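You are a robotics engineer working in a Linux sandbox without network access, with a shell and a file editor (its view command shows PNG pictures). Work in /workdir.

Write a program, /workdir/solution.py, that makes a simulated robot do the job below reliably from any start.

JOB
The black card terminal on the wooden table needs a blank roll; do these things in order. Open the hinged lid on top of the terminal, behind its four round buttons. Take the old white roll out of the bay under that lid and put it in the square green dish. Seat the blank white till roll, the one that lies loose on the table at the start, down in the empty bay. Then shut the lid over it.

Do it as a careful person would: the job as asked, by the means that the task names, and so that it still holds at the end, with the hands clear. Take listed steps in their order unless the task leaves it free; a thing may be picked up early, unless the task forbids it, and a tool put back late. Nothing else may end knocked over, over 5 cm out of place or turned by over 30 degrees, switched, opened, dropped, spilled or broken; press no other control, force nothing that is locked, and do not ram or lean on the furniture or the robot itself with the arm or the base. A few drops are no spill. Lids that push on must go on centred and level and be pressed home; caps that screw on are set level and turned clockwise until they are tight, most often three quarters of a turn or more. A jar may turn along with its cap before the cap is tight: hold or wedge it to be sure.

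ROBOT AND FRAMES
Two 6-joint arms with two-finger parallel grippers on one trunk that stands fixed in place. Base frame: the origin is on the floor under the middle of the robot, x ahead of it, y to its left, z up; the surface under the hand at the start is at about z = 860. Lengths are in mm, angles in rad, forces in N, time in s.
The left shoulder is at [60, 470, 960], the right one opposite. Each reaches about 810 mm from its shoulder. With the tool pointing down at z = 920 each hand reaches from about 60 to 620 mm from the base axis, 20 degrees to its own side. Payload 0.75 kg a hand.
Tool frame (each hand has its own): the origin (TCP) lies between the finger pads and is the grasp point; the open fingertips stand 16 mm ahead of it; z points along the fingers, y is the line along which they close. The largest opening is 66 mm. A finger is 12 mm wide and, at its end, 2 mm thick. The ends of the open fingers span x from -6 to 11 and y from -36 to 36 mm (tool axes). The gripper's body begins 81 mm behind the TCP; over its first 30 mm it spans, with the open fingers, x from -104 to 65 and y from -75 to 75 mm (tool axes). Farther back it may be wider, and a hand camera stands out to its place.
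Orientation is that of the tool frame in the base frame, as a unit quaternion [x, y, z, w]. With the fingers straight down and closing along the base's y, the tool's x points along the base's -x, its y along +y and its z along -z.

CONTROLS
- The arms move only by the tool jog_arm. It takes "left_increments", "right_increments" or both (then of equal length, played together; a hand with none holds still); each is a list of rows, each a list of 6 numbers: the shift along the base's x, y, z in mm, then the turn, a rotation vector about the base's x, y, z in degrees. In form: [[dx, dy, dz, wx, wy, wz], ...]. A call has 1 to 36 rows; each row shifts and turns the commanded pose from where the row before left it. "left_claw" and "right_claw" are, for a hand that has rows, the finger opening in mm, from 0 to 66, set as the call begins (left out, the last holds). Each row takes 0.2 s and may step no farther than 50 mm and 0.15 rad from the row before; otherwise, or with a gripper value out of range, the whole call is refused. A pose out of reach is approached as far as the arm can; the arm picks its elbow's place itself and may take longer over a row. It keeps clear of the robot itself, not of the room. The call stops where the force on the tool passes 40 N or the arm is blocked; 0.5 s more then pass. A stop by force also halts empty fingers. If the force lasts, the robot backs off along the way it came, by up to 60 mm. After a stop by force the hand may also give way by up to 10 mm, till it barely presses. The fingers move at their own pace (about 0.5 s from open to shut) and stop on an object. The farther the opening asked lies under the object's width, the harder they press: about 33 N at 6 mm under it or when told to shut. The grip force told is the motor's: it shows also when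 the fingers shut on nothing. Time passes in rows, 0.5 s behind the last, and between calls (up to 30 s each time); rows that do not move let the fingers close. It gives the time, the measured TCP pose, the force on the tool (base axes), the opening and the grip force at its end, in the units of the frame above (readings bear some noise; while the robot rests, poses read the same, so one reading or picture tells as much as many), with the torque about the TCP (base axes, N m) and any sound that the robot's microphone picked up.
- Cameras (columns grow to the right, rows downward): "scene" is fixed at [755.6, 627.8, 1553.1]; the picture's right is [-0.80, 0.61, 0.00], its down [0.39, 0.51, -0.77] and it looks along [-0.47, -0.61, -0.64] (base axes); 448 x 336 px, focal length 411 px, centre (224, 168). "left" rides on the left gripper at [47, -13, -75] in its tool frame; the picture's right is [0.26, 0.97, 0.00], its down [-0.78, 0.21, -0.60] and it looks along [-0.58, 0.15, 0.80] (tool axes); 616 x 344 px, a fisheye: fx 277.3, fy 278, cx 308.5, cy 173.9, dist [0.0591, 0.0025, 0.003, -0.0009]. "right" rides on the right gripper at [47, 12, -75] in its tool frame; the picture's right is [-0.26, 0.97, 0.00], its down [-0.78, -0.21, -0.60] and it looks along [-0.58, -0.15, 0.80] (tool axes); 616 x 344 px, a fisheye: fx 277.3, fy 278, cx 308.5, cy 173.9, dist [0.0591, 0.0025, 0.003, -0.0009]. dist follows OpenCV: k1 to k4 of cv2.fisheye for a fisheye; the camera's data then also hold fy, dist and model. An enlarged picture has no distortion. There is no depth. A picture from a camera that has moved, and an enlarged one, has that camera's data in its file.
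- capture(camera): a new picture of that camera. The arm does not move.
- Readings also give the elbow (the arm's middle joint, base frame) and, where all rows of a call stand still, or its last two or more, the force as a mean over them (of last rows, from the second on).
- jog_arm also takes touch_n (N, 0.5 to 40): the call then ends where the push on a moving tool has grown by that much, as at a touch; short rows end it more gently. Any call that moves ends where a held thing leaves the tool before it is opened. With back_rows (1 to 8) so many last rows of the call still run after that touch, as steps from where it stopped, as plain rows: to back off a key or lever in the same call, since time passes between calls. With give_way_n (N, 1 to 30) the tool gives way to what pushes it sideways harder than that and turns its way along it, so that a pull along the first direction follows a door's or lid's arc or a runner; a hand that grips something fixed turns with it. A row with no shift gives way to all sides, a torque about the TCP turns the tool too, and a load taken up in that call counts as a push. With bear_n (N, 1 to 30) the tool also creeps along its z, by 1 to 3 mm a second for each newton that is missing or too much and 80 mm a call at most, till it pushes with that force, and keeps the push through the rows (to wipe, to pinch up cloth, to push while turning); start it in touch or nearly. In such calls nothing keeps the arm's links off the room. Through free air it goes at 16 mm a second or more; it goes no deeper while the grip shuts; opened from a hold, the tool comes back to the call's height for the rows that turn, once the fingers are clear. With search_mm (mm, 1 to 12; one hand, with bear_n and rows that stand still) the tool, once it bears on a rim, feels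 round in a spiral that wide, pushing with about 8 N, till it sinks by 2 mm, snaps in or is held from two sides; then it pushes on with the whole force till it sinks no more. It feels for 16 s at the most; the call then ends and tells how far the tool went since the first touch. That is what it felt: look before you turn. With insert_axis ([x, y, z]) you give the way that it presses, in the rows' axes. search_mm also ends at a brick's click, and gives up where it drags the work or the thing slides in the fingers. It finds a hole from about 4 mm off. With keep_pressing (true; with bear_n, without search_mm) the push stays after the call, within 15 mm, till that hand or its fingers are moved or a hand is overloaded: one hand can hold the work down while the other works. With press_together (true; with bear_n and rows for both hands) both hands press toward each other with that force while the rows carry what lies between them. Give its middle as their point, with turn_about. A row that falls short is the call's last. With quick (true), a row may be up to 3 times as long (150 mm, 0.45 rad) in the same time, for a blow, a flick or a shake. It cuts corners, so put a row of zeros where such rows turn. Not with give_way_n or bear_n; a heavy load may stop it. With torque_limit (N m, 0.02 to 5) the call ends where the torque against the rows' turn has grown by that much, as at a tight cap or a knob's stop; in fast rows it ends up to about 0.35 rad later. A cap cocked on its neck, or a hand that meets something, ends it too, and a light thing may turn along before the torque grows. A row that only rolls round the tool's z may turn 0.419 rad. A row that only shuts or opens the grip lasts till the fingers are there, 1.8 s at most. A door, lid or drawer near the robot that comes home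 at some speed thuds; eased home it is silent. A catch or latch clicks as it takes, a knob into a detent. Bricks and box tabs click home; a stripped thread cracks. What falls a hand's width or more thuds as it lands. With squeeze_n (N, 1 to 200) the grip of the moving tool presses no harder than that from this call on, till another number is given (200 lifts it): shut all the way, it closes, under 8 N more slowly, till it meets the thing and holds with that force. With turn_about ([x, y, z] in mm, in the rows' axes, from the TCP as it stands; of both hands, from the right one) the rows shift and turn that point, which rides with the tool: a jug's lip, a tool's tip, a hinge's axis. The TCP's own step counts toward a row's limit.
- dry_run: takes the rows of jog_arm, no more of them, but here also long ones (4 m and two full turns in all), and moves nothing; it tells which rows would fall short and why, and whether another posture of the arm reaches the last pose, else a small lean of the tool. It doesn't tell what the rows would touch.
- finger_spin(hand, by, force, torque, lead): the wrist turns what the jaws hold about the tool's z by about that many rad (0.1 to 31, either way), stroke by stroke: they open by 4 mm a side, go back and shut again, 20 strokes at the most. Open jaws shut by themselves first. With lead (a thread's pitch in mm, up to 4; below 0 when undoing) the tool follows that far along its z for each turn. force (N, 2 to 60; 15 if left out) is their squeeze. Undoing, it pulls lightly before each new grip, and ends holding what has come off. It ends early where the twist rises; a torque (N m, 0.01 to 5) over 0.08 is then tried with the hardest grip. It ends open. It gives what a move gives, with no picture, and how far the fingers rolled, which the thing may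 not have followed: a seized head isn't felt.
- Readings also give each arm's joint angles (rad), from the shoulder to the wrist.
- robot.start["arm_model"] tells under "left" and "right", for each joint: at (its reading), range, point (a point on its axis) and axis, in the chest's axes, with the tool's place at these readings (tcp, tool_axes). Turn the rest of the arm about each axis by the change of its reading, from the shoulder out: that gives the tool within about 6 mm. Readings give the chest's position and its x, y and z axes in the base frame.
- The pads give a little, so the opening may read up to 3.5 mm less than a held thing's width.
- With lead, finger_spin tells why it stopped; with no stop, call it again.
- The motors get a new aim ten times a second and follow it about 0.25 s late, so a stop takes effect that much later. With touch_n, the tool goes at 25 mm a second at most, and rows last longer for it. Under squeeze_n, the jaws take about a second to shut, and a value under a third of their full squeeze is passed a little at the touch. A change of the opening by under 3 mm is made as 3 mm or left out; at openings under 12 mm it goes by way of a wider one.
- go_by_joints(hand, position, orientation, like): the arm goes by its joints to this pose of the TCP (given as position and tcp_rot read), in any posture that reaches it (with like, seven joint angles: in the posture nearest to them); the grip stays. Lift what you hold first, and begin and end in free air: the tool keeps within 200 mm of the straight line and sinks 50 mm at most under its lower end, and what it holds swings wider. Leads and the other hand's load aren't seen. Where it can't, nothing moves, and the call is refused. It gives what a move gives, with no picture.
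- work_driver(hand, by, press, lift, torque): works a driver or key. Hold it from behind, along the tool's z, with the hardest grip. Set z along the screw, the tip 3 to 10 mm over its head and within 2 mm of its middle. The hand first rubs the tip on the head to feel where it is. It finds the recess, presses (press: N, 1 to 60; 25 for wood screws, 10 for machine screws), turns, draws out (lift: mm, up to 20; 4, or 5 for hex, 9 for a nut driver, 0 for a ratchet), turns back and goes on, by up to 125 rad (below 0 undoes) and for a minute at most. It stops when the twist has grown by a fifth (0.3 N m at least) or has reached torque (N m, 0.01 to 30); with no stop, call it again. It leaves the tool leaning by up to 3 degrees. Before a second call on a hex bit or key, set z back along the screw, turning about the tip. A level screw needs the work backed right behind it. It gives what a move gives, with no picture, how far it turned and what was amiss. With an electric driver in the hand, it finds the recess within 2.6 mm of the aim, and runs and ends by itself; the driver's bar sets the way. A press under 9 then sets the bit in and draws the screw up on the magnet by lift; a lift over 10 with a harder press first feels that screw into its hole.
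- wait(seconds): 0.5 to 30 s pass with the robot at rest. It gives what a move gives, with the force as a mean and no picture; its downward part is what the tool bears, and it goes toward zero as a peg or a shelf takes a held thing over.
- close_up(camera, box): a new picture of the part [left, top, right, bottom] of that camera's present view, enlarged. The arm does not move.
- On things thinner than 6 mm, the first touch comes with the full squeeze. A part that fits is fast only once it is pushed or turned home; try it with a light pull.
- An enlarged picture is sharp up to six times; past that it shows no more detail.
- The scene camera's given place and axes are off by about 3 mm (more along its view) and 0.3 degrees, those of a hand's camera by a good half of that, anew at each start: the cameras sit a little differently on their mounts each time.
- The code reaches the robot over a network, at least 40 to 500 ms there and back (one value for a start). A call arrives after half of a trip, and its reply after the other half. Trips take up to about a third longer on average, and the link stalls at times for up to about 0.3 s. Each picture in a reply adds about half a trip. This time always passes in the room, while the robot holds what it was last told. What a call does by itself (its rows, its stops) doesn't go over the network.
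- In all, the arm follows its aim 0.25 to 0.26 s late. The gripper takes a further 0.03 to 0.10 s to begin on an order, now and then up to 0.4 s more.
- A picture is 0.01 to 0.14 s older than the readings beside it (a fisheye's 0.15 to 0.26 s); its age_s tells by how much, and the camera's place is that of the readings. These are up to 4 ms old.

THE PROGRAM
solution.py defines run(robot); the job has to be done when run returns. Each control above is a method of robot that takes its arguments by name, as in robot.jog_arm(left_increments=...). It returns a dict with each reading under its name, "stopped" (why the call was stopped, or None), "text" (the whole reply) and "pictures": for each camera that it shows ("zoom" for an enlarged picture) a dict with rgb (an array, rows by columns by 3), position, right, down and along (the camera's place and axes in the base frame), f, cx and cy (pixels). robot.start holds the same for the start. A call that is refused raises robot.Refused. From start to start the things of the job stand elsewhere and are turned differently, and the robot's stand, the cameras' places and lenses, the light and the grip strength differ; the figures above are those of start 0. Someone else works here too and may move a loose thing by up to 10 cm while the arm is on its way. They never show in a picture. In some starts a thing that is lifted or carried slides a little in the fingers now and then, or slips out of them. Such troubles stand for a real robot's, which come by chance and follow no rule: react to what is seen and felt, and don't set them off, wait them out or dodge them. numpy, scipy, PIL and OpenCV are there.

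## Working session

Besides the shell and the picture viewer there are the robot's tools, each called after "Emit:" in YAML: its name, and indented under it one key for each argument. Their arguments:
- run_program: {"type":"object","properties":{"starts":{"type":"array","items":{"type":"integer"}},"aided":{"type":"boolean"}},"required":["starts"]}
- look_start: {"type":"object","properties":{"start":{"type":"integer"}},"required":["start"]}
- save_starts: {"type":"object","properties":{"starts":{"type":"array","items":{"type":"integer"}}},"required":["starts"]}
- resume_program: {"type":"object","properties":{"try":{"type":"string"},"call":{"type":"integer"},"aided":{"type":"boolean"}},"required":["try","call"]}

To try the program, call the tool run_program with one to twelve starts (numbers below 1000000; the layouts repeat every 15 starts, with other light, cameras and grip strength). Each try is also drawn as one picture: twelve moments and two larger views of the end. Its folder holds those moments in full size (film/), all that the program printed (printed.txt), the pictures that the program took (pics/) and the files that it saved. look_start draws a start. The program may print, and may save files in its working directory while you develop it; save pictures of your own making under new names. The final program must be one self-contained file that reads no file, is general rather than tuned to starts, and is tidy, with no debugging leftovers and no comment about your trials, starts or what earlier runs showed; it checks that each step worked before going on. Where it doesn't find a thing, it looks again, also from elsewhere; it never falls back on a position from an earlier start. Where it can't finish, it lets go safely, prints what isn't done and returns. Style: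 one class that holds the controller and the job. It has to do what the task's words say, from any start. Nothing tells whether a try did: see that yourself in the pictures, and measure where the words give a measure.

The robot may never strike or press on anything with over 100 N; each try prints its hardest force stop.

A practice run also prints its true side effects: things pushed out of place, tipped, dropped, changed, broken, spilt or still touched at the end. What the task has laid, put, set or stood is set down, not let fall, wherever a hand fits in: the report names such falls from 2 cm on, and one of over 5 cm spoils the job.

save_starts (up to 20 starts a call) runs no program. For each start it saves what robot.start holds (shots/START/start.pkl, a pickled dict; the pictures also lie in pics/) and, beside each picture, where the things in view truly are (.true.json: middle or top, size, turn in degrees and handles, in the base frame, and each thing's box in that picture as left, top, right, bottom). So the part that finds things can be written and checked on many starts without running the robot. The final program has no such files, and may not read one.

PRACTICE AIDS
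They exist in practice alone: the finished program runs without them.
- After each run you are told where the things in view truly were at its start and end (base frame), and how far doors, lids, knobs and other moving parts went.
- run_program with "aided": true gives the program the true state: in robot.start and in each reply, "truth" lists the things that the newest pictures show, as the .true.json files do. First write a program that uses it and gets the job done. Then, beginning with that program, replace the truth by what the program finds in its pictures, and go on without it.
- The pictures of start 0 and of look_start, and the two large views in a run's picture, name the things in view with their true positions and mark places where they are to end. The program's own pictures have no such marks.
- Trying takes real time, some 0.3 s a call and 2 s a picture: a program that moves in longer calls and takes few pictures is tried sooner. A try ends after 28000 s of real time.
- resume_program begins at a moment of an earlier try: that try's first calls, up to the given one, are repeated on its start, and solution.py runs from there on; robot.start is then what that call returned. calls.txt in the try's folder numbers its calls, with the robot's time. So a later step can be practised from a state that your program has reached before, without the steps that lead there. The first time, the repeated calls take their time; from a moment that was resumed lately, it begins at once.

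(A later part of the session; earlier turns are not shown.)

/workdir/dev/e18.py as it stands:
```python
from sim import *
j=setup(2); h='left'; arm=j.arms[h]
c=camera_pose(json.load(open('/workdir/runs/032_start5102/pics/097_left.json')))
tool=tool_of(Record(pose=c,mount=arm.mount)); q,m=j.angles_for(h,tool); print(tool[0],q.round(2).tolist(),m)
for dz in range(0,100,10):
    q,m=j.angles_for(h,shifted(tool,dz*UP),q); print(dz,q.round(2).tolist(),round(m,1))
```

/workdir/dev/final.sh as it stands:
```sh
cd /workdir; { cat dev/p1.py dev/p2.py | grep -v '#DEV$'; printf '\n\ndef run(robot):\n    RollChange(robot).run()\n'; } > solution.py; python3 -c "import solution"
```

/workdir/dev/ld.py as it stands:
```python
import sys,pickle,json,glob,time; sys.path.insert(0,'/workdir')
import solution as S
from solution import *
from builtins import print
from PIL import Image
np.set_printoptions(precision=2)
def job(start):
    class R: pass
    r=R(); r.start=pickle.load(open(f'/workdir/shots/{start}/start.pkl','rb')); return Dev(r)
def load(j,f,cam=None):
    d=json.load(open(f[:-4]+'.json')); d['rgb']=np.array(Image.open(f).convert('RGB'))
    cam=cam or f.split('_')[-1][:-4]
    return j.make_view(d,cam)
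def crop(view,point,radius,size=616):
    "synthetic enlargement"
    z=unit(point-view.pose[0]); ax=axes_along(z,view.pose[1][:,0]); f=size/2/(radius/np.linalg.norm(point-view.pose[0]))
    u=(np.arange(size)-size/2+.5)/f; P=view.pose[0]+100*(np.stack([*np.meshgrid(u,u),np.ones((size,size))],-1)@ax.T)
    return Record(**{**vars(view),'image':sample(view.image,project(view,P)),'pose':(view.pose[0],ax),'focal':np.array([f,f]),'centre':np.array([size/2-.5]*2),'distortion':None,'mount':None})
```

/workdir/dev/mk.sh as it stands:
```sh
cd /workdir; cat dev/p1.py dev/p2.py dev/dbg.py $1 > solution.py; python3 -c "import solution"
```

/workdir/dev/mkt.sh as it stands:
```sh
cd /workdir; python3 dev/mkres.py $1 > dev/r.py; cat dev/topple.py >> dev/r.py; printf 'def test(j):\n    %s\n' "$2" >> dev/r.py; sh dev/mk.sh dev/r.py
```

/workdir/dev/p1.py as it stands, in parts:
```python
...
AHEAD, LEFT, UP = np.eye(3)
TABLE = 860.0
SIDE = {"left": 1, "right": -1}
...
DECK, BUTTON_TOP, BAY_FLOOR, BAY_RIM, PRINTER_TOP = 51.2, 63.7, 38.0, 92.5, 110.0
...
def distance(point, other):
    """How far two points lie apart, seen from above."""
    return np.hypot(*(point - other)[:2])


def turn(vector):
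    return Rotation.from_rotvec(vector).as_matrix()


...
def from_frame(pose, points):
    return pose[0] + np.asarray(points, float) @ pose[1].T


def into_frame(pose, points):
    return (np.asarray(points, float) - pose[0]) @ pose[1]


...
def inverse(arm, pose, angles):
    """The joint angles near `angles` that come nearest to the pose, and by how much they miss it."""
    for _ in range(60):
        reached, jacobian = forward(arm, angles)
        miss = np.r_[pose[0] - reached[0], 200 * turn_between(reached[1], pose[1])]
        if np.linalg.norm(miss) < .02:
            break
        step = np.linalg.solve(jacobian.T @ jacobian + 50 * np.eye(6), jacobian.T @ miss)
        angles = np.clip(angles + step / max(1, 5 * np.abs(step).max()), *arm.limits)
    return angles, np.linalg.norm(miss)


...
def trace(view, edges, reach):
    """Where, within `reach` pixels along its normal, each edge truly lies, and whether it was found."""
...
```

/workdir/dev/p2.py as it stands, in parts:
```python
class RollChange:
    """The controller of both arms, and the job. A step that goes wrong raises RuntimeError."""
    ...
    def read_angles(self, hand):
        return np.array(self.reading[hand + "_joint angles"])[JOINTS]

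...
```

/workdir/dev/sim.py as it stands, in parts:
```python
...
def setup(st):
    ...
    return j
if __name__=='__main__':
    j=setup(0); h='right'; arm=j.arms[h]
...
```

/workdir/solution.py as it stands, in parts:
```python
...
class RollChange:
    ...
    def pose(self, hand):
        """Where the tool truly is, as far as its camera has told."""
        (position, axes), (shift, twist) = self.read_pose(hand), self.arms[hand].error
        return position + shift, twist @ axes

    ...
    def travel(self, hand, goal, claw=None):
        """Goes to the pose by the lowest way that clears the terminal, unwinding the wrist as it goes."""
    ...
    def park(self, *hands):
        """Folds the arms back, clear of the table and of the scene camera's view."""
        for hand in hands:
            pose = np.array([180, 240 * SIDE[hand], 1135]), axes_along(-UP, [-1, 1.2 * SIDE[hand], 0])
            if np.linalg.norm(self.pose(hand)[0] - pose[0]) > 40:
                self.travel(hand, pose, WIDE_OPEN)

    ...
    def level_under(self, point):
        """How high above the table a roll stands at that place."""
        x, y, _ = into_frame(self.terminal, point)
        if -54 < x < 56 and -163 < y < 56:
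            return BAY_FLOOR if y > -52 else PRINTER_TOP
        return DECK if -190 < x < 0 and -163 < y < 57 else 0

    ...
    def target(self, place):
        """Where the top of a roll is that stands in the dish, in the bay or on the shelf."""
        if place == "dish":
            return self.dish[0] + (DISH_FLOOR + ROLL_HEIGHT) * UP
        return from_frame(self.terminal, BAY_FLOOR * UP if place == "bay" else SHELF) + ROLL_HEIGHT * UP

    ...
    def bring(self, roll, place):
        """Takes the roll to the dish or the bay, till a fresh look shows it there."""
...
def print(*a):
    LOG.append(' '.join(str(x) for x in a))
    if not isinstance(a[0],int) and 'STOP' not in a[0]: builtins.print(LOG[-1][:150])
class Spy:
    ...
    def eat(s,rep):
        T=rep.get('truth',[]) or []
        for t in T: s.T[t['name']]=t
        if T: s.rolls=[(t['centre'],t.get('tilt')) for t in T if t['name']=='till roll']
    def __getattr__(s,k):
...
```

```bash
cd /workdir && python3 - <<'E'
def edit(path, pairs):
    p=open(path).read()
    for a,b in pairs:
        assert p.count(a)==1,(a,p.count(a))
        p=p.replace(a,b)
    open(path,'w').write(p)
edit('dev/p1.py',[
('''        step = np.linalg.solve(jacobian.T @ jacobian + 50 * np.eye(6), jacobian.T @ miss)
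''','''        for _ in range(3):      # a joint at its limit drops out, and the others make up for it
            step = np.linalg.solve(jacobian.T @ jacobian + 50 * np.eye(6), jacobian.T @ miss)
            blocked = ((angles <= arm.limits[0]) & (step < 0)) | ((angles >= arm.limits[1]) & (step > 0))
            if not blocked.any():
                break
            jacobian[:, blocked] = 0
''')])
E
sh dev/mk.sh; cd dev; python3 e18.py; nproc
cat > fuzz.py <<'E'
from sim import *
import solution as S, builtins
def one(st,seed,p_tr):
    rng=np.random.default_rng(seed); j=setup(st); msgs=[]
    S.print=lambda *a: msgs.append(' '.join(map(str,a))[23:])
    T0=j.terminal[0]; true={'old':[j.target('bay'),UP],'new':[np.array(j.T['till roll']['centre'])+[0,0,20.],UP]}
    name=lambda r:'old' if r is j.old_roll else 'new'
    err={h:(rng.normal(0,5,3),turn(rng.normal(0,.025,3))) for h in SIDE}
    for h in SIDE: j.reading[h+'_force']=0
    cur=[None]; worst=[0]; n=[0]; last=[None]
    def free(p):
        x,y,_=into_frame(j.terminal,p); lv=j.level_under(p)
        if lv==0: return not(-220<x<86 and -193<y<87) and p[0]>T0[0]-195 and p[0]<T0[0]+40 and not 45<distance(p,j.dish[0])<110
        if lv==DECK: return -175<x<-85 and -150<y<-55
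        return lv==BAY_FLOOR and max(abs(x),abs(y))<15
    def land(r,p,lo,hi,lying):
        for k in range(300):
            a=rng.uniform(0,6.3); q=p+rng.uniform(lo,hi+k*.3)*np.array([np.cos(a),np.sin(a),0])
            if free(q): break
        q[2]=TABLE+j.level_under(q)+(45 if lying else 40); true[name(r)]=[q,turn(rng.uniform(0,6.3)*UP)@AHEAD if lying else UP]; last[0]=(into_frame(j.terminal,q).round(),lying)
    j.find_terminal=j.find_dish=lambda: j.park(*SIDE)
    def find_roll(r): r.top,r.axis=true[name(r)][0].copy(),true[name(r)][1]
    j.find_roll=find_roll
    def st_(h,p): j.travel(h,p); j.arms[h].error=err[h]
    j.sight_terminal=st_
    def sr(h,r,reach):
        if n[0]<2 and r is j.new_roll and rng.random()<p_tr/2: n[0]+=1; land(r,true['new'][0],30,100,False)
        d=distance(r.top,true[name(r)][0])
        if d>reach: raise RuntimeError('moved')
        find_roll(r); return d
    j.sight_roll=sr; j.sight_held_roll=j.look=j.spot_dish=j.spot_terminal=j.note=lambda *a:0
    grip={h:False for h in SIDE}
    def sf(h,o,**k):
        if o==0: grip[h]=True
        elif grip[h]:
            grip[h]=False; r=cur[0]; pl=plans[-1]; true[name(r)]=[j.target(pl.place)+(5*UP if pl.up is None else 0),UP if pl.up is not None else turn(rng.uniform(0,6.3)*UP)@AHEAD]
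    j.set_fingers=sf; j.holds_roll=lambda h:grip[h]
    plans=[]; mp=j.make_plan
    def make_plan(*a): plans.append(mp(*a)); return plans[-1]
    j.make_plan=make_plan
    mv=j.move
    def move(h,poses,*a,**k):
        mv(h,poses,*a,**k); worst[0]=max(worst[0],j.worst)
        if grip[h] and j.arms[h].held is not None and n[0]<2 and rng.random()<p_tr/4:
            n[0]+=1; j.put_at(h,j.trace[rng.integers(len(j.trace))][1]); grip[h]=False
            land(cur[0],from_frame(j.pose(h),j.arms[h].held[0]),0,30,rng.random()<.4); raise RuntimeError('slip')
    j.move=move
    j.park(*SIDE); j.old_roll.top=j.target('bay'); find_roll(j.new_roll)
    try:
        for r,pl in((j.old_roll,'dish'),(j.new_roll,'bay')): cur[0]=r; j.bring(r,pl)
        res='ok'
    except RuntimeError as e: res='FAIL'
    return st,seed,res,round(worst[0]),len(plans),msgs[:3],last[0]
if __name__=='__main__':
    from multiprocessing import Pool
    a,b=int(sys.argv[1]),int(sys.argv[2])
    with Pool(int(sys.argv[3])) as P:
        for r in P.starmap(one,[(s%15,s,.6) for s in range(a,b)],1):
            print(*r,flush=True)
E
OMP_NUM_THREADS=1 OPENBLAS_NUM_THREADS=1 timeout 560 python3 fuzz.py 0 30 $(nproc) > f1.txt 2>&1; cut -c1-190 f1.txt | tail -32
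```

```text
[ 331.99 -116.41  952.2 ] [1.13, 0.88, 0.58, 0.04, 1.27, -0.03] 0.01406357282288945
0 [1.13, 0.88, 0.58, 0.04, 1.27, -0.03] 0.0
10 [1.13, 0.89, 0.53, 0.04, 1.32, -0.03] 0.0
20 [1.13, 0.91, 0.45, 0.04, 1.37, -0.03] 0.0
30 [1.13, 0.95, 0.35, 0.04, 1.44, -0.03] 0.0
40 [1.13, 0.99, 0.25, 0.04, 1.5, -0.02] 1.4
50 [1.13, 0.97, 0.25, 0.04, 1.51, -0.02] 4.0
60 [1.13, 0.95, 0.25, 0.04, 1.51, -0.02] 6.6
70 [1.13, 0.94, 0.25, 0.04, 1.52, -0.02] 9.4
80 [1.13, 0.92, 0.25, 0.04, 1.52, -0.02] 12.2
90 [1.13, 0.91, 0.25, 0.04, 1.53, -0.02] 15.2
2
0 0 ok 0 4 ['slip', 'moved'] (array([-101., -272.,   40.]), False)
1 1 ok 0 3 ['slip', 'slip'] (array([-132., -110.,   91.]), False)
2 2 ok 0 5 ['slip'] (array([-102., -210.,   45.]), True)
3 3 ok 0 5 [] (array([-123., -310.,   40.]), False)
4 4 ok 0 4 ['slip', 'moved'] (array([-161., -215.,   40.]), False)
5 5 ok 0 5 ['moved'] (array([-152., -271.,   40.]), False)
6 6 ok 0 4 ['slip'] (array([-137., -307.,   40.]), False)
7 7 ok 0 5 ['moved'] (array([-114., -193.,   40.]), False)
8 8 ok 0 5 ['moved'] (array([-146., -204.,   40.]), False)
9 9 ok 0 6 ['slip', 'slip'] (array([-12.,  -9.,  83.]), True)
10 10 ok 1 4 ['slip', 'the roll has been moved'] (array([-112.,  -60.,   91.]), False)
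11 11 ok 0 4 ['slip', 'moved'] (array([-172.,  -75.,   91.]), False)
12 12 ok 0 4 ['slip', 'slip'] (array([-46., 213.,  40.]), False)
13 13 ok 0 4 ['slip', 'slip'] (array([-122.,  208.,   45.]), True)
14 14 ok 0 5 [] (array([-140., -352.,   40.]), False)
0 15 ok 0 5 ['slip', 'slip'] (array([-45.,  93.,  40.]), False)
1 16 ok 0 5 [] (array([-185., -362.,   40.]), False)
2 17 ok 0 3 ['slip'] (array([-135., -194.,   40.]), False)
3 18 ok 0 4 ['slip'] (array([ -73., -274.,   40.]), False)
4 19 ok 0 3 ['moved', 'slip'] (array([  8., -10.,  78.]), False)
5 20 ok 0 5 ['slip', 'slip'] (array([-47.,  98.,  40.]), False)
6 21 ok 0 2 ['slip'] (array([-9., 10., 78.]), False)
7 22 ok 0 4 ['slip'] (array([-137., -281.,   40.]), False)
8 23 ok 0 4 ['slip', 'slip'] (array([-103.,  201.,   40.]), False)
9 24 ok 0 4 ['slip', 'slip'] (array([-135.,  -94.,   91.]), False)
10 25 ok 0 4 ['slip'] (array([-172., -316.,   40.]), False)
11 26 ok 0 5 ['moved', 'moved'] (array([ -52., -362.,   40.]), False)
12 27 ok 0 4 ['slip', 'moved'] (array([-144., -262.,   40.]), False)
13 28 ok 0 5 ['slip', 'slip'] (array([-49.,  93.,  45.]), True)
14 29 ok 0 4 ['slip'] (array([-146., -393.,   40.]), False)
```

```bash
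cd /workdir/dev && mkdir -p /tmp/fz && cp ../solution.py /tmp/fz/solution.py && cp sim.py fuzz.py /tmp/fz/ && sed "s#sys.path.insert(0,'/workdir')#sys.path.insert(0,'/tmp/fz')#" ld.py > /tmp/fz/ld.py && cd /tmp/fz && (OMP_NUM_THREADS=1 OPENBLAS_NUM_THREADS=1 nohup python3 fuzz.py 30 180 1 > f2.txt 2>&1 &) ; sleep 1; echo started
```

```text
started
```

Emit:
run_program:
  starts: [5102]

```text
start 5102: the program ran to its end; ended at 246 s after 127 calls; force stops 0; side effects: none; picture: runs/033_start5102/film.png
truly, at the start (base frame, mm): card terminal lid middle [494.0, 126.0, 962.0], turned to -0.0 degrees (shut 0.0, open 100.0); foam dish middle [425.0, 345.0, 877.0], turned 171.0 degrees; till roll middle [331.0, -123.0, 880.0], turned -168.0 degrees; card terminal cancel button middle [345.0, 150.0, 921.0], slid to -0.0 (shut 0.0, open 6.0); card terminal enter button middle [345.0, 100.0, 921.0], slid to -0.0 (shut 0.0, open 6.0); card terminal hundred button middle [405.0, 150.0, 921.0], slid to -0.0 (shut 0.0, open 6.0); card terminal fifty button middle [405.0, 100.0, 921.0], slid to -0.0 (shut 0.0, open 6.0); microfibre cloth middle [439.0, -429.0, 863.0], its own corners [[613.0, -589.0, 863.0], [598.0, -267.0, 863.0], [276.0, -275.0, 861.0], [290.0, -598.0, 863.0]], 100% lying open; card terminal middle [425.0, 70.0, 915.0], turned -90.0 degrees; marigold head middle [399.0, 500.0, 874.0], turned 90.0 degrees
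truly, at the end (base frame, mm): card terminal lid middle [489.0, 134.0, 962.0], turned to -0.0 degrees (shut 0.0, open 100.0); till roll middle [427.0, 348.0, 884.0], turned -18.0 degrees; foam dish middle [426.0, 345.0, 877.0], turned 171.0 degrees; till roll middle [493.0, 132.0, 918.0], turned -137.0 degrees; card terminal cancel button middle [340.0, 152.0, 921.0], slid to -0.0 (shut 0.0, open 6.0); card terminal enter button middle [341.0, 102.0, 921.0], slid to -0.0 (shut 0.0, open 6.0); card terminal hundred button middle [400.0, 154.0, 921.0], slid to -0.0 (shut 0.0, open 6.0); card terminal fifty button middle [401.0, 104.0, 921.0], slid to -0.0 (shut 0.0, open 6.0); card terminal middle [422.0, 75.0, 915.0], turned -88.0 degrees; microfibre cloth middle [439.0, -429.0, 863.0], its own corners [[613.0, -589.0, 863.0], [598.0, -267.0, 863.0], [276.0, -275.0, 861.0], [290.0, -598.0, 863.0]], 100% lying open; card terminal plug middle [530.0, -170.0, 881.0], turned 90.0 degrees; marigold head middle [399.0, 500.0, 874.0], turned 90.0 degrees
truly, parts that move: card terminal lid turns from 0 (shut) to 100 (open) degrees: -0 at the start, -0 to 100 on the way, -0 at the end; card terminal cancel button slides from 0 (shut) to 6 (open) mm: -0 at the start, -0 to -0 on the way, -0 at the end; card terminal enter button slides from 0 (shut) to 6 (open) mm: -0 at the start, -0 to -0 on the way, -0 at the end; card terminal hundred button slides from 0 (shut) to 6 (open) mm: -0 at the start, -0 to -0 on the way, -0 at the end; card terminal fifty button slides from 0 (shut) to 6 (open) mm: -0 at the start, -0 to -0 on the way, -0 at the end; garland table tissue drawer slides from 0 (shut) to 330 (open) mm: 0 at the start, 0 to 0 on the way, 0 at the end; garland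 table hook drawer slides from 0 (shut) to 330 (open) mm: 0 at the start, 0 to 0 on the way, 0 at the end
  SOUND 117 heard: thud
Done: the old roll is in the dish, the blank one is in the bay, and the lid is shut.
```

```bash
cd /workdir && sh dev/mkt.sh 2 "j.lid_angle=np.radians(95); j.terminal=np.array([497.,125,860]),np.eye(3); j.dish=np.array([425.,345,860]),np.eye(3); j.old_roll.top=j.target('dish'); j.new_roll.top=np.array([331.,-123,900]); j.bring(j.new_roll,'bay')" && python3 - <<'E'
import re,pickle,subprocess
print(open('/workdir/dev/mkres.py').read()[:600])
E
```

```text
import sys,pickle,numpy as np
s=pickle.load(open(f'/workdir/shots/{sys.argv[1]}/start.pkl','rb'))
keep={k:v for k,v in s.items() if k not in('pictures','text','truth')}
keep['pictures']={c:{k:(np.array(v).tolist()) for k,v in p.items() if k!='rgb'} for c,p in s['pictures'].items()}
print('START0=',repr(keep))
print("""
def resumed(robot):
    spy=Spy(robot); spy.start=dict(START0)
    if 'truth' in robot.start: spy.start['truth']=1
    j=Dev(spy); j.moves=[]; j.kept=[]; LOG.clear()
    j.reading=robot.wait(seconds=.5)
    for h,a in j.arms.items(): a.aim=j.read_angles(h)
    return j
def run(r
```

Emit:
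resume_program:
  try: "032_start5102"
  call: 80

```text
start 5102: the program ran to its end; ended at 271 s after 72 calls; force stops 0; side effects: none; picture: runs/034_start5102/film.png
truly, at the start (base frame, mm): card terminal lid middle [494.0, 126.0, 962.0], turned to -0.0 degrees (shut 0.0, open 100.0); foam dish middle [425.0, 345.0, 877.0], turned 171.0 degrees; till roll middle [331.0, -123.0, 880.0], turned -168.0 degrees; card terminal cancel button middle [345.0, 150.0, 921.0], slid to -0.0 (shut 0.0, open 6.0); card terminal enter button middle [345.0, 100.0, 921.0], slid to -0.0 (shut 0.0, open 6.0); card terminal hundred button middle [405.0, 150.0, 921.0], slid to -0.0 (shut 0.0, open 6.0); card terminal fifty button middle [405.0, 100.0, 921.0], slid to -0.0 (shut 0.0, open 6.0); microfibre cloth middle [439.0, -429.0, 863.0], its own corners [[613.0, -589.0, 863.0], [598.0, -267.0, 863.0], [276.0, -275.0, 861.0], [290.0, -598.0, 863.0]], 100% lying open; card terminal middle [425.0, 70.0, 915.0], turned -90.0 degrees; marigold head middle [399.0, 500.0, 874.0], turned 90.0 degrees
truly, at the end (base frame, mm): card terminal lid middle [558.0, 127.0, 1019.0], turned to 100.0 degrees (shut 0.0, open 100.0); till roll middle [427.0, 348.0, 884.0], turned -18.0 degrees; foam dish middle [426.0, 344.0, 877.0], turned 171.0 degrees; till roll middle [497.0, 127.0, 918.0], turned -102.0 degrees; card terminal roll bay top [497.0, 125.0, 898.0], turned -90.0 degrees; card terminal cancel button middle [345.0, 150.0, 921.0], slid to -0.0 (shut 0.0, open 6.0); card terminal enter button middle [345.0, 100.0, 921.0], slid to -0.0 (shut 0.0, open 6.0); card terminal hundred button middle [405.0, 150.0, 921.0], slid to -0.0 (shut 0.0, open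 6.0); card terminal fifty button middle [405.0, 100.0, 921.0], slid to -0.0 (shut 0.0, open 6.0); card terminal middle [425.0, 70.0, 915.0], turned -90.0 degrees; microfibre cloth middle [439.0, -429.0, 863.0], its own corners [[613.0, -589.0, 863.0], [598.0, -267.0, 863.0], [276.0, -275.0, 861.0], [290.0, -598.0, 863.0]], 100% lying open; card terminal plug middle [530.0, -170.0, 881.0], turned 90.0 degrees
truly, parts that move: card terminal lid turns from 0 (shut) to 100 (open) degrees: -0 at the start, -0 to 100 on the way, 100 at the end; card terminal cancel button slides from 0 (shut) to 6 (open) mm: -0 at the start, -0 to -0 on the way, -0 at the end; card terminal enter button slides from 0 (shut) to 6 (open) mm: -0 at the start, -0 to -0 on the way, -0 at the end; card terminal hundred button slides from 0 (shut) to 6 (open) mm: -0 at the start, -0 to -0 on the way, -0 at the end; card terminal fifty button slides from 0 (shut) to 6 (open) mm: -0 at the start, -0 to -0 on the way, -0 at the end; garland table tissue drawer slides from 0 (shut) to 330 (open) mm: 0 at the start, 0 to 0 on the way, 0 at the end; garland table hook drawer slides from 0 (shut) to 330 (open) mm: 0 at the start, 0 to 0 on the way, 0 at the end; garland table seed drawer slides from 0 (shut) to 330 (open) mm: 0 at the start, 0 to 0 on the way, 0 at the end
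```

```bash
cd /workdir && sh dev/final.sh && cp solution.py dev/final_v2.py && awk 'length>120' solution.py | wc -l; grep -c DEV solution.py
```

```text
0
0
```

Emit:
run_program:
  starts: [7217,8106,9034,10928,11561,12730]

```text
start 7217: the program ran to its end; ended at 262 s after 128 calls; force stops 0; side effects: none; picture: runs/035_start7217/film.png
truly, at the start (base frame, mm): card terminal lid middle [494.0, 126.0, 962.0], turned to -0.0 degrees (shut 0.0, open 100.0); foam dish middle [425.0, 345.0, 877.0], turned 171.0 degrees; till roll middle [331.0, -123.0, 880.0], turned -168.0 degrees; card terminal cancel button middle [345.0, 150.0, 921.0], slid to -0.0 (shut 0.0, open 6.0); card terminal hundred button middle [405.0, 150.0, 921.0], slid to -0.0 (shut 0.0, open 6.0); card terminal enter button middle [345.0, 100.0, 921.0], slid to -0.0 (shut 0.0, open 6.0); card terminal fifty button middle [405.0, 100.0, 921.0], slid to -0.0 (shut 0.0, open 6.0); microfibre cloth middle [439.0, -429.0, 863.0], its own corners [[613.0, -589.0, 863.0], [598.0, -267.0, 863.0], [276.0, -275.0, 861.0], [290.0, -598.0, 863.0]], 100% lying open; card terminal middle [425.0, 70.0, 915.0], turned -90.0 degrees; marigold head middle [399.0, 500.0, 874.0], turned 90.0 degrees; marigold head middle [380.0, 590.0, 874.0], turned 140.0 degrees
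truly, at the end (base frame, mm): card terminal lid middle [492.0, 131.0, 962.0], turned to -0.0 degrees (shut 0.0, open 100.0); till roll middle [425.0, 345.0, 884.0], turned 24.0 degrees; foam dish middle [427.0, 344.0, 877.0], turned 171.0 degrees; till roll middle [494.0, 129.0, 918.0], turned -107.0 degrees; card terminal cancel button middle [342.0, 152.0, 921.0], slid to -0.0 (shut 0.0, open 6.0); card terminal enter button middle [343.0, 102.0, 921.0], slid to -0.0 (shut 0.0, open 6.0); card terminal hundred button middle [402.0, 153.0, 921.0], slid to -0.0 (shut 0.0, open 6.0); card terminal fifty button middle [403.0, 103.0, 921.0], slid to -0.0 (shut 0.0, open 6.0); card terminal middle [424.0, 73.0, 915.0], turned -89.0 degrees; microfibre cloth middle [439.0, -429.0, 863.0], its own corners [[613.0, -589.0, 863.0], [598.0, -267.0, 863.0], [276.0, -275.0, 861.0], [290.0, -598.0, 863.0]], 100% lying open; card terminal plug middle [530.0, -170.0, 881.0], turned 90.0 degrees; marigold head middle [399.0, 500.0, 874.0], turned 90.0 degrees
truly, parts that move: card terminal lid turns from 0 (shut) to 100 (open) degrees: -0 at the start, -0 to 100 on the way, -0 at the end; card terminal cancel button slides from 0 (shut) to 6 (open) mm: -0 at the start, -0 to -0 on the way, -0 at the end; card terminal hundred button slides from 0 (shut) to 6 (open) mm: -0 at the start, -0 to -0 on the way, -0 at the end; card terminal enter button slides from 0 (shut) to 6 (open) mm: -0 at the start, -0 to -0 on the way, -0 at the end; card terminal fifty button slides from 0 (shut) to 6 (open) mm: -0 at the start, -0 to -0 on the way, -0 at the end; garland table tissue drawer slides from 0 (shut) to 330 (open) mm: 0 at the start, 0 to 0 on the way, 0 at the end; garland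 table hook drawer slides from 0 (shut) to 330 (open) mm: 0 at the start, 0 to 0 on the way, 0 at the end
Done: the old roll is in the dish, the blank one is in the bay, and the lid is shut.

start 8106: the program ran to its end; ended at 352 s after 186 calls; force stops 0; side effects: none; picture: runs/035_start8106/film.png
truly, at the start (base frame, mm): card terminal lid middle [494.0, 126.0, 962.0], turned to -0.0 degrees (shut 0.0, open 100.0); foam dish middle [444.0, 318.0, 877.0], turned 105.0 degrees; till roll middle [356.0, -114.0, 880.0], turned 63.0 degrees; card terminal cancel button middle [345.0, 150.0, 921.0], slid to -0.0 (shut 0.0, open 6.0); card terminal enter button middle [345.0, 100.0, 921.0], slid to -0.0 (shut 0.0, open 6.0); card terminal hundred button middle [405.0, 150.0, 921.0], slid to -0.0 (shut 0.0, open 6.0); card terminal fifty button middle [405.0, 100.0, 921.0], slid to -0.0 (shut 0.0, open 6.0); microfibre cloth middle [439.0, -429.0, 863.0], its own corners [[613.0, -589.0, 863.0], [598.0, -267.0, 863.0], [276.0, -275.0, 861.0], [290.0, -598.0, 863.0]], 100% lying open; card terminal middle [425.0, 70.0, 915.0], turned -90.0 degrees; marigold head middle [399.0, 500.0, 874.0], turned 90.0 degrees
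truly, at the end (base frame, mm): card terminal lid middle [493.0, 129.0, 962.0], turned to -0.0 degrees (shut 0.0, open 100.0); till roll middle [450.0, 317.0, 884.0], turned -23.0 degrees; foam dish middle [446.0, 318.0, 877.0], turned 105.0 degrees; till roll middle [497.0, 126.0, 918.0], turned 125.0 degrees; card terminal cancel button middle [343.0, 151.0, 921.0], slid to -0.0 (shut 0.0, open 6.0); card terminal enter button middle [344.0, 101.0, 921.0], slid to -0.0 (shut 0.0, open 6.0); card terminal hundred button middle [403.0, 152.0, 921.0], slid to -0.0 (shut 0.0, open 6.0); card terminal fifty button middle [404.0, 102.0, 921.0], slid to -0.0 (shut 0.0, open 6.0); card terminal middle [424.0, 72.0, 915.0], turned -89.0 degrees; microfibre cloth middle [439.0, -429.0, 863.0], its own corners [[613.0, -589.0, 863.0], [598.0, -267.0, 863.0], [276.0, -275.0, 861.0], [290.0, -598.0, 863.0]], 100% lying open; marigold head middle [399.0, 500.0, 874.0], turned 90.0 degrees; card terminal plug middle [530.0, -170.0, 881.0], turned 90.0 degrees
truly, parts that move: card terminal lid turns from 0 (shut) to 100 (open) degrees: -0 at the start, -0 to 100 on the way, -0 at the end; card terminal cancel button slides from 0 (shut) to 6 (open) mm: -0 at the start, -0 to -0 on the way, -0 at the end; card terminal enter button slides from 0 (shut) to 6 (open) mm: -0 at the start, -0 to -0 on the way, -0 at the end; card terminal hundred button slides from 0 (shut) to 6 (open) mm: -0 at the start, -0 to -0 on the way, -0 at the end; card terminal fifty button slides from 0 (shut) to 6 (open) mm: -0 at the start, -0 to -0 on the way, -0 at the end; garland table tissue drawer slides from 0 (shut) to 330 (open) mm: 0 at the start, 0 to 0 on the way, 0 at the end; garland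 table hook drawer slides from 0 (shut) to 330 (open) mm: 0 at the start, 0 to 0 on the way, 0 at the end; garland table seed drawer slides from 0 (shut) to 330 (open) mm: 0 at the start, 0 to 0 on the way, 0 at the end
Trouble with the roll: stopped in row 8 (right hand): the held thing left the tool; the commanded pose is now the measured one
Done: the old roll is in the dish, the blank one is in the bay, and the lid is shut.

start 9034: the program ran to its end; ended at 252 s after 125 calls; force stops 0; side effects: none; picture: runs/035_start9034/film.png
truly, at the start (base frame, mm): card terminal lid middle [494.0, -23.0, 962.0], turned to -0.0 degrees (shut 0.0, open 100.0); foam dish middle [416.0, 208.0, 877.0], turned 138.0 degrees; till roll middle [316.0, -349.0, 880.0], turned 152.0 degrees; card terminal enter button middle [345.0, -50.0, 921.0], slid to -0.0 (shut 0.0, open 6.0); card terminal cancel button middle [345.0, 0.0, 921.0], slid to -0.0 (shut 0.0, open 6.0); card terminal fifty button middle [405.0, -50.0, 921.0], slid to -0.0 (shut 0.0, open 6.0); card terminal hundred button middle [405.0, 0.0, 921.0], slid to -0.0 (shut 0.0, open 6.0); marigold head middle [379.0, 440.0, 874.0], turned 140.0 degrees; marigold head middle [400.0, 530.0, 874.0], turned -170.0 degrees; card terminal middle [425.0, -80.0, 915.0], turned -90.0 degrees; marigold head middle [399.0, 350.0, 874.0], turned 90.0 degrees; card terminal cord middle [546.0, -260.0, 898.0]; card terminal plug middle [530.0, -320.0, 881.0], turned 90.0 degrees
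truly, at the end (base frame, mm): card terminal lid middle [492.0, -17.0, 962.0], turned to -0.0 degrees (shut 0.0, open 100.0); till roll middle [419.0, 208.0, 884.0], turned 4.0 degrees; foam dish middle [418.0, 207.0, 877.0], turned 138.0 degrees; till roll middle [493.0, -19.0, 918.0], turned 139.0 degrees; card terminal enter button middle [344.0, -47.0, 921.0], slid to -0.0 (shut 0.0, open 6.0); marigold head middle [399.0, 350.0, 874.0], turned 90.0 degrees; card terminal cancel button middle [343.0, 3.0, 921.0], slid to -0.0 (shut 0.0, open 6.0); card terminal fifty button middle [404.0, -46.0, 921.0], slid to -0.0 (shut 0.0, open 6.0); marigold head middle [379.0, 440.0, 874.0], turned 140.0 degrees; card terminal middle [424.0, -75.0, 915.0], turned -89.0 degrees; card terminal hundred button middle [403.0, 4.0, 921.0], slid to -0.0 (shut 0.0, open 6.0); card terminal plug middle [530.0, -320.0, 881.0], turned 90.0 degrees; marigold head middle [400.0, 530.0, 874.0], turned -170.0 degrees; card terminal cord middle [547.0, -257.0, 898.0]
truly, parts that move: card terminal lid turns from 0 (shut) to 100 (open) degrees: -0 at the start, -0 to 98.4 on the way, -0 at the end; card terminal enter button slides from 0 (shut) to 6 (open) mm: -0 at the start, -0 to -0 on the way, -0 at the end; card terminal cancel button slides from 0 (shut) to 6 (open) mm: -0 at the start, -0 to -0 on the way, -0 at the end; card terminal fifty button slides from 0 (shut) to 6 (open) mm: -0 at the start, -0 to -0 on the way, -0 at the end; card terminal hundred button slides from 0 (shut) to 6 (open) mm: -0 at the start, -0 to -0 on the way, -0 at the end; garland table tissue drawer slides from 0 (shut) to 330 (open) mm: 0 at the start, 0 to 0 on the way, 0 at the end; garland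 table hook drawer slides from 0 (shut) to 330 (open) mm: 0 at the start, 0 to 0 on the way, 0 at the end; garland table seed drawer slides from 0 (shut) to 330 (open) mm: 0 at the start, 0 to 0 on the way, 0 at the end
Done: the old roll is in the dish, the blank one is in the bay, and the lid is shut.

start 10928: the program ran to its end; ended at 290 s after 161 calls; force stops 0; side effects: none; picture: runs/035_start10928/film.png
truly, at the start (base frame, mm): card terminal lid middle [544.0, 76.0, 962.0], turned to -0.0 degrees (shut 0.0, open 100.0); foam dish middle [469.0, 283.0, 877.0], turned -35.0 degrees; till roll middle [430.0, -204.0, 880.0], turned 115.0 degrees; card terminal cancel button middle [395.0, 100.0, 921.0], slid to -0.0 (shut 0.0, open 6.0); card terminal enter button middle [395.0, 50.0, 921.0], slid to -0.0 (shut 0.0, open 6.0); card terminal hundred button middle [455.0, 100.0, 921.0], slid to -0.0 (shut 0.0, open 6.0); card terminal fifty button middle [455.0, 50.0, 921.0], slid to -0.0 (shut 0.0, open 6.0); card terminal middle [475.0, 20.0, 915.0], turned -90.0 degrees; card terminal cord middle [596.0, -160.0, 898.0]; card terminal plug middle [580.0, -220.0, 881.0], turned 90.0 degrees
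truly, at the end (base frame, mm): card terminal lid middle [545.0, 77.0, 962.0], turned to -0.0 degrees (shut 0.0, open 100.0); till roll middle [475.0, 287.0, 884.0], turned -21.0 degrees; foam dish middle [469.0, 283.0, 877.0], turned -35.0 degrees; till roll middle [548.0, 76.0, 918.0], turned -179.0 degrees; card terminal roll bay top [548.0, 76.0, 898.0], turned -90.0 degrees; card terminal cancel button middle [396.0, 101.0, 921.0], slid to -0.0 (shut 0.0, open 6.0); card terminal enter button middle [396.0, 51.0, 921.0], slid to -0.0 (shut 0.0, open 6.0); card terminal hundred button middle [456.0, 101.0, 921.0], slid to -0.0 (shut 0.0, open 6.0); card terminal fifty button middle [456.0, 51.0, 921.0], slid to -0.0 (shut 0.0, open 6.0); marigold head middle [449.0, 450.0, 874.0], turned 90.0 degrees
truly, parts that move: card terminal lid turns from 0 (shut) to 100 (open) degrees: -0 at the start, -0 to 100 on the way, -0 at the end; card terminal cancel button slides from 0 (shut) to 6 (open) mm: -0 at the start, -0 to -0 on the way, -0 at the end; card terminal enter button slides from 0 (shut) to 6 (open) mm: -0 at the start, -0 to -0 on the way, -0 at the end; card terminal hundred button slides from 0 (shut) to 6 (open) mm: -0 at the start, -0 to -0 on the way, -0 at the end; card terminal fifty button slides from 0 (shut) to 6 (open) mm: -0 at the start, -0 to -0 on the way, -0 at the end; garland table tissue drawer slides from 0 (shut) to 330 (open) mm: 0 at the start, 0 to 0 on the way, 0 at the end; garland table hook drawer slides from 0 (shut) to 330 (open) mm: 0 at the start, 0 to 0 on the way, 0 at the end
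Done: the old roll is in the dish, the blank one is in the bay, and the lid is shut.

start 11561: the program ran to its end; ended at 307 s after 183 calls; force stops 0; side effects: none; picture: runs/035_start11561/film.png
truly, at the start (base frame, mm): card terminal lid middle [494.0, 76.0, 962.0], turned to -0.0 degrees (shut 0.0, open 100.0); foam dish middle [408.0, 293.0, 877.0], turned 48.0 degrees; till roll middle [388.0, -203.0, 880.0], turned 82.0 degrees; card terminal cancel button middle [345.0, 100.0, 921.0], slid to -0.0 (shut 0.0, open 6.0); card terminal enter button middle [345.0, 50.0, 921.0], slid to -0.0 (shut 0.0, open 6.0); card terminal hundred button middle [405.0, 100.0, 921.0], slid to -0.0 (shut 0.0, open 6.0); card terminal fifty button middle [405.0, 50.0, 921.0], slid to -0.0 (shut 0.0, open 6.0); microfibre cloth middle [439.0, -479.0, 863.0], its own corners [[613.0, -639.0, 863.0], [598.0, -317.0, 863.0], [276.0, -325.0, 861.0], [290.0, -648.0, 863.0]], 100% lying open; card terminal middle [425.0, 20.0, 915.0], turned -90.0 degrees; card terminal plug middle [530.0, -220.0, 881.0], turned 90.0 degrees; marigold head middle [399.0, 450.0, 874.0], turned 90.0 degrees
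truly, at the end (base frame, mm): card terminal lid middle [487.0, 86.0, 962.0], turned to -0.0 degrees (shut 0.0, open 100.0); till roll middle [410.0, 290.0, 884.0], turned -16.0 degrees; foam dish middle [411.0, 292.0, 877.0], turned 48.0 degrees; till roll middle [492.0, 81.0, 918.0], turned 115.0 degrees; card terminal cancel button middle [336.0, 103.0, 921.0], slid to -0.0 (shut 0.0, open 6.0); card terminal enter button middle [339.0, 53.0, 921.0], slid to -0.0 (shut 0.0, open 6.0); card terminal hundred button middle [396.0, 106.0, 921.0], slid to -0.0 (shut 0.0, open 6.0); card terminal fifty button middle [399.0, 56.0, 921.0], slid to -0.0 (shut 0.0, open 6.0); marigold head middle [399.0, 450.0, 874.0], turned 90.0 degrees; card terminal middle [420.0, 27.0, 915.0], turned -87.0 degrees; card terminal plug middle [530.0, -220.0, 881.0], turned 91.0 degrees; microfibre cloth middle [439.0, -479.0, 863.0], its own corners [[613.0, -639.0, 863.0], [598.0, -317.0, 863.0], [276.0, -325.0, 861.0], [290.0, -648.0, 863.0]], 100% lying open
truly, parts that move: card terminal lid turns from 0 (shut) to 100 (open) degrees: -0 at the start, -0 to 100 on the way, -0 at the end; card terminal cancel button slides from 0 (shut) to 6 (open) mm: -0 at the start, -0 to -0 on the way, -0 at the end; card terminal enter button slides from 0 (shut) to 6 (open) mm: -0 at the start, -0 to -0 on the way, -0 at the end; card terminal hundred button slides from 0 (shut) to 6 (open) mm: -0 at the start, -0 to -0 on the way, -0 at the end; card terminal fifty button slides from 0 (shut) to 6 (open) mm: -0 at the start, -0 to -0 on the way, -0 at the end; garland table tissue drawer slides from 0 (shut) to 330 (open) mm: 0 at the start, 0 to 0 on the way, 0 at the end; garland table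 hook drawer slides from 0 (shut) to 330 (open) mm: 0 at the start, 0 to 0 on the way, 0 at the end
Trouble with the roll: stopped in row 6 (left hand): the held thing left the tool; the commanded pose is now the measured one
Done: the old roll is in the dish, the blank one is in the bay, and the lid is shut.

start 12730: the program ran to its end; ended at 364 s after 216 calls; force stops 0; side effects: none; picture: runs/035_start12730/film.png
truly, at the start (base frame, mm): card terminal lid middle [544.0, 26.0, 962.0], turned to -0.0 degrees (shut 0.0, open 100.0); foam dish middle [517.0, 253.0, 877.0], turned 153.0 degrees; till roll middle [424.0, -320.0, 880.0], turned 69.0 degrees; card terminal enter button middle [395.0, 0.0, 921.0], slid to -0.0 (shut 0.0, open 6.0); card terminal cancel button middle [395.0, 50.0, 921.0], slid to -0.0 (shut 0.0, open 6.0); card terminal hundred button middle [455.0, 50.0, 921.0], slid to -0.0 (shut 0.0, open 6.0); card terminal fifty button middle [455.0, 0.0, 921.0], slid to -0.0 (shut 0.0, open 6.0); card terminal middle [475.0, -30.0, 915.0], turned -90.0 degrees; marigold head middle [449.0, 400.0, 874.0], turned 90.0 degrees; card terminal cord middle [596.0, -210.0, 898.0]; card terminal plug middle [580.0, -270.0, 881.0], turned 90.0 degrees; marigold head middle [430.0, 490.0, 874.0], turned 140.0 degrees
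truly, at the end (base frame, mm): card terminal lid middle [542.0, 29.0, 962.0], turned to -0.0 degrees (shut 0.0, open 100.0); till roll middle [526.0, 248.0, 884.0], turned 21.0 degrees; foam dish middle [517.0, 253.0, 877.0], turned 153.0 degrees; till roll middle [554.0, 18.0, 918.0], turned 99.0 degrees; card terminal cancel button middle [393.0, 50.0, 921.0], slid to -0.0 (shut 0.0, open 6.0); card terminal enter button middle [394.0, 0.0, 921.0], slid to -0.0 (shut 0.0, open 6.0); card terminal hundred button middle [453.0, 51.0, 921.0], slid to -0.0 (shut 0.0, open 6.0); marigold head middle [449.0, 400.0, 874.0], turned 90.0 degrees; card terminal fifty button middle [454.0, 1.0, 921.0], slid to -0.0 (shut 0.0, open 6.0); marigold head middle [430.0, 490.0, 874.0], turned 140.0 degrees; card terminal middle [474.0, -29.0, 915.0], turned -89.0 degrees
truly, parts that move: card terminal lid turns from 0 (shut) to 100 (open) degrees: -0 at the start, -0 to 99.1 on the way, -0 at the end; card terminal enter button slides from 0 (shut) to 6 (open) mm: -0 at the start, -0 to -0 on the way, -0 at the end; card terminal cancel button slides from 0 (shut) to 6 (open) mm: -0 at the start, -0 to -0 on the way, -0 at the end; card terminal hundred button slides from 0 (shut) to 6 (open) mm: -0 at the start, -0 to -0 on the way, -0 at the end; card terminal fifty button slides from 0 (shut) to 6 (open) mm: -0 at the start, -0 to -0 on the way, -0 at the end; garland table tissue drawer slides from 0 (shut) to 330 (open) mm: 0 at the start, 0 to 0 on the way, 0 at the end; garland table hook drawer slides from 0 (shut) to 330 (open) mm: 0 at the start, 0 to 0 on the way, 0 at the end
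Trouble with the roll: stopped in row 8 (right hand): the held thing left the tool; the commanded pose is now the measured one
Trouble with the roll: the roll has been moved
Done: the old roll is in the dish, the blank one is in the bay, and the lid is shut.
```

View /workdir/runs/035_start12730/film.png

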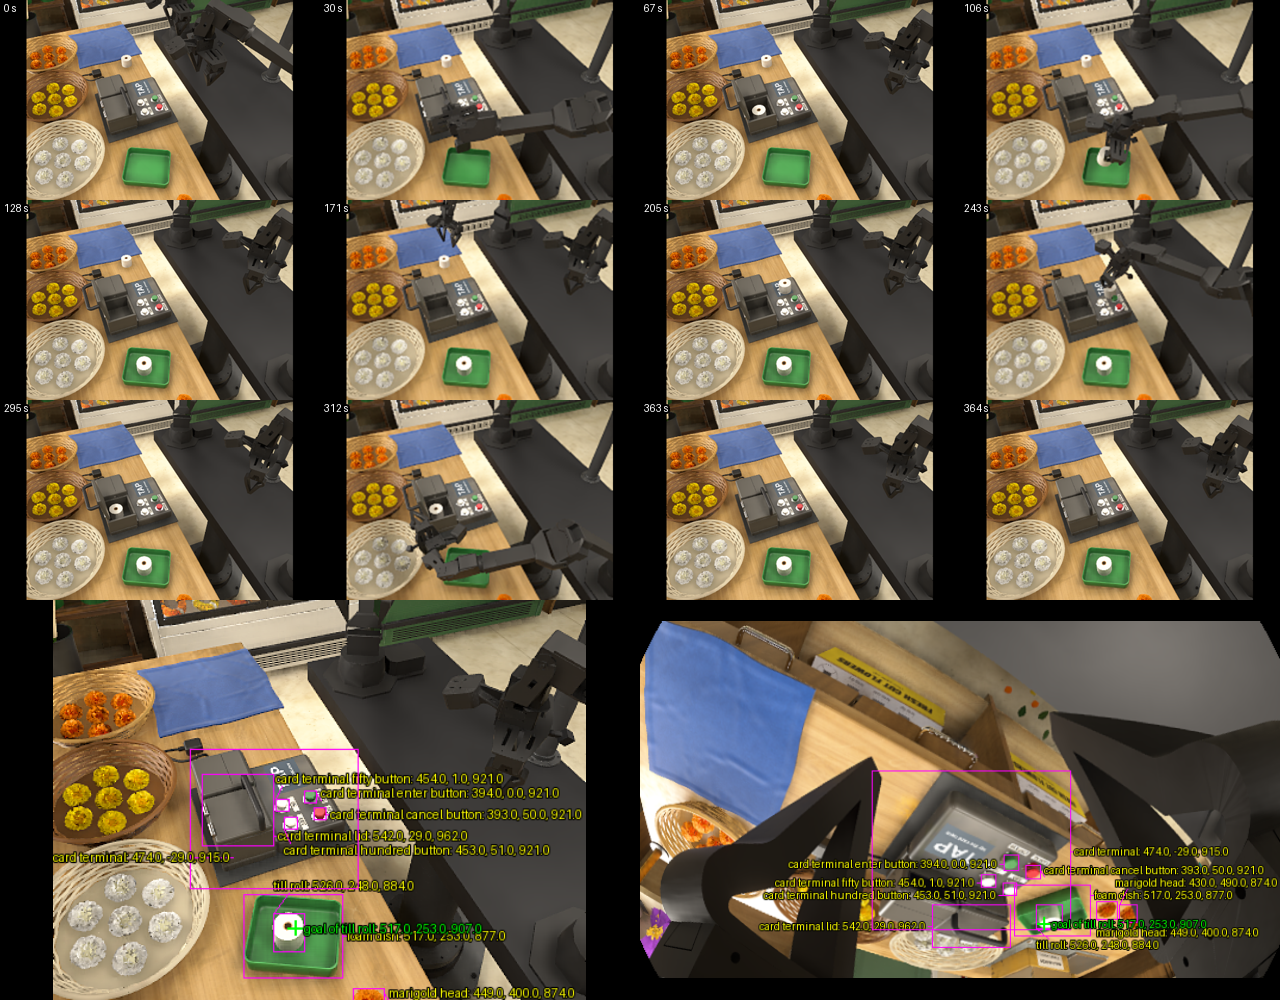

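```bash
cd /workdir && sed -n '160,200p' runs/035_start12730/calls.txt | awk '{printf "%s:%s ",$1,$4}'; echo; ls runs/035_start12730/pics | grep png | tail -22 | tr '\n' ' '; cat /tmp/fz/f2.txt | awk '{print $3}' | sort | uniq -c; grep -E "FAIL|can't|reach|Error" /tmp/fz/f2.txt | cut -c1-200
```

```text
160:jog_arm 161:jog_arm 162:jog_arm 163:jog_arm 164:jog_arm 165:jog_arm 166:jog_arm 167:jog_arm 168:jog_arm 169:jog_arm 170:jog_arm 171:capture 172:close_up 173:jog_arm 174:jog_arm 175:jog_arm 176:jog_arm 177:jog_arm 178:jog_arm 179:jog_arm 180:jog_arm 181:capture 182:close_up 183:capture 184:capture 185:close_up 186:capture 187:close_up 188:jog_arm 189:jog_arm 190:capture 191:jog_arm 192:jog_arm 193:jog_arm 194:jog_arm 195:jog_arm 196:jog_arm 197:jog_arm 198:jog_arm 199:jog_arm 200:jog_arm 
176_zoom.png 179_left.png 180_zoom.png 182_left.png 183_zoom.png 198_left.png 199_zoom.png 210_scene.png 211_zoom.png 212_scene.png 213_scene.png 214_zoom.png 215_scene.png 216_zoom.png 219_left.png 242_scene.png 243_zoom.png 244_scene.png 245_zoom.png 246_scene.png 247_scene.png 248_zoom.png       2 FAIL
    148 ok
10 55 FAIL 0 2 ['slip', 'slip', 'no hand reaches the roll'] (array([-14.,   8.,  83.]), True)
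10 70 FAIL 0 9 ['slip', 'slip', 'cannot'] (array([-129., -282.,   40.]), False)
```

```bash
cd /workdir && sh dev/mk.sh && cd dev && python3 - <<'E' 2>&1 | tail -40 | cut -c1-200
import fuzz, traceback, solution as S, builtins
from sim import *
orig=S.RollChange.bring
import sim
old_setup=fuzz.setup
def setup(st):
    j=old_setup(st); mv=j.move
    def move(h,poses,*a,**k):
        try: mv(h,poses,*a,**k)
        except RuntimeError:
            builtins.print([f.name for f in traceback.extract_stack()[-6:-2]],h,j.pose(h)[0],j.read_angles(h),'->',poses[-1][0],len(j.trace),j.trace[-1][0],j.trace[-1][1]); raise
    j.move=move; j.say=lambda *a: builtins.print(*a) if a[0]=='plan' else 0
    return j
fuzz.setup=setup
builtins.print(fuzz.one(10,70,.6))
E
```

```text
plan left dish [ 27.  27. -42.] 50.0 -3.4
plan right shelf [12. 12. 24.] 50.0 13.8
plan right shelf [12. 12. 30.] 50.0 13.8
['come_near', 'sight_deck', 'st_', 'travel'] right [ 180. -240. 1135.] [ 1.1  -0.32  1.66  0.    1.78  0.26] -> [ 377.5  -30.  1025. ] 54 [ 333.61  -76.67 1058.61] [ 1.01 -0.12  2.18 -3.03  0.16 -1.62
plan right shelf [12. 12. 30.] 50.0 13.8
['come_near', 'sight_deck', 'st_', 'travel'] right [ 180. -240. 1135.] [ 1.1  -0.32  1.66  0.    1.78  0.26] -> [ 377.5  -30.  1025. ] 54 [ 333.61  -76.67 1058.61] [ 1.01 -0.12  2.18 -3.03  0.16 -1.62
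plan right shelf [12. 12. 30.] 50.0 13.8
['come_near', 'sight_deck', 'st_', 'travel'] right [ 180. -240. 1135.] [ 1.1  -0.32  1.66  0.    1.78  0.26] -> [ 377.5  -30.  1025. ] 54 [ 333.61  -76.67 1058.61] [ 1.01 -0.12  2.18 -3.03  0.16 -1.62
plan right shelf [12. 12. 30.] 50.0 13.8
['come_near', 'sight_deck', 'st_', 'travel'] right [ 180. -240. 1135.] [ 1.1  -0.32  1.66  0.    1.78  0.26] -> [ 377.5  -30.  1025. ] 54 [ 333.61  -76.67 1058.61] [ 1.01 -0.12  2.18 -3.03  0.16 -1.62
plan right shelf [12. 12. 30.] 50.0 13.8
['come_near', 'sight_deck', 'st_', 'travel'] right [ 180. -240. 1135.] [ 1.1  -0.32  1.66  0.    1.78  0.26] -> [ 377.5  -30.  1025. ] 54 [ 333.61  -76.67 1058.61] [ 1.01 -0.12  2.18 -3.03  0.16 -1.62
plan right shelf [12. 12. 30.] 50.0 13.8
['come_near', 'sight_deck', 'st_', 'travel'] right [ 180. -240. 1135.] [ 1.1  -0.32  1.66  0.    1.78  0.26] -> [ 377.5  -30.  1025. ] 54 [ 333.61  -76.67 1058.61] [ 1.01 -0.12  2.18 -3.03  0.16 -1.62
plan right shelf [12. 12. 30.] 50.0 13.8
['come_near', 'sight_deck', 'st_', 'travel'] right [ 180. -240. 1135.] [ 1.1  -0.32  1.66  0.    1.78  0.26] -> [ 377.5  -30.  1025. ] 54 [ 333.61  -76.67 1058.61] [ 1.01 -0.12  2.18 -3.03  0.16 -1.62
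(10, 70, 'FAIL', 0, 9, ['slip', 'slip', 'cannot'], (array([-129., -282.,   40.]), False))
```

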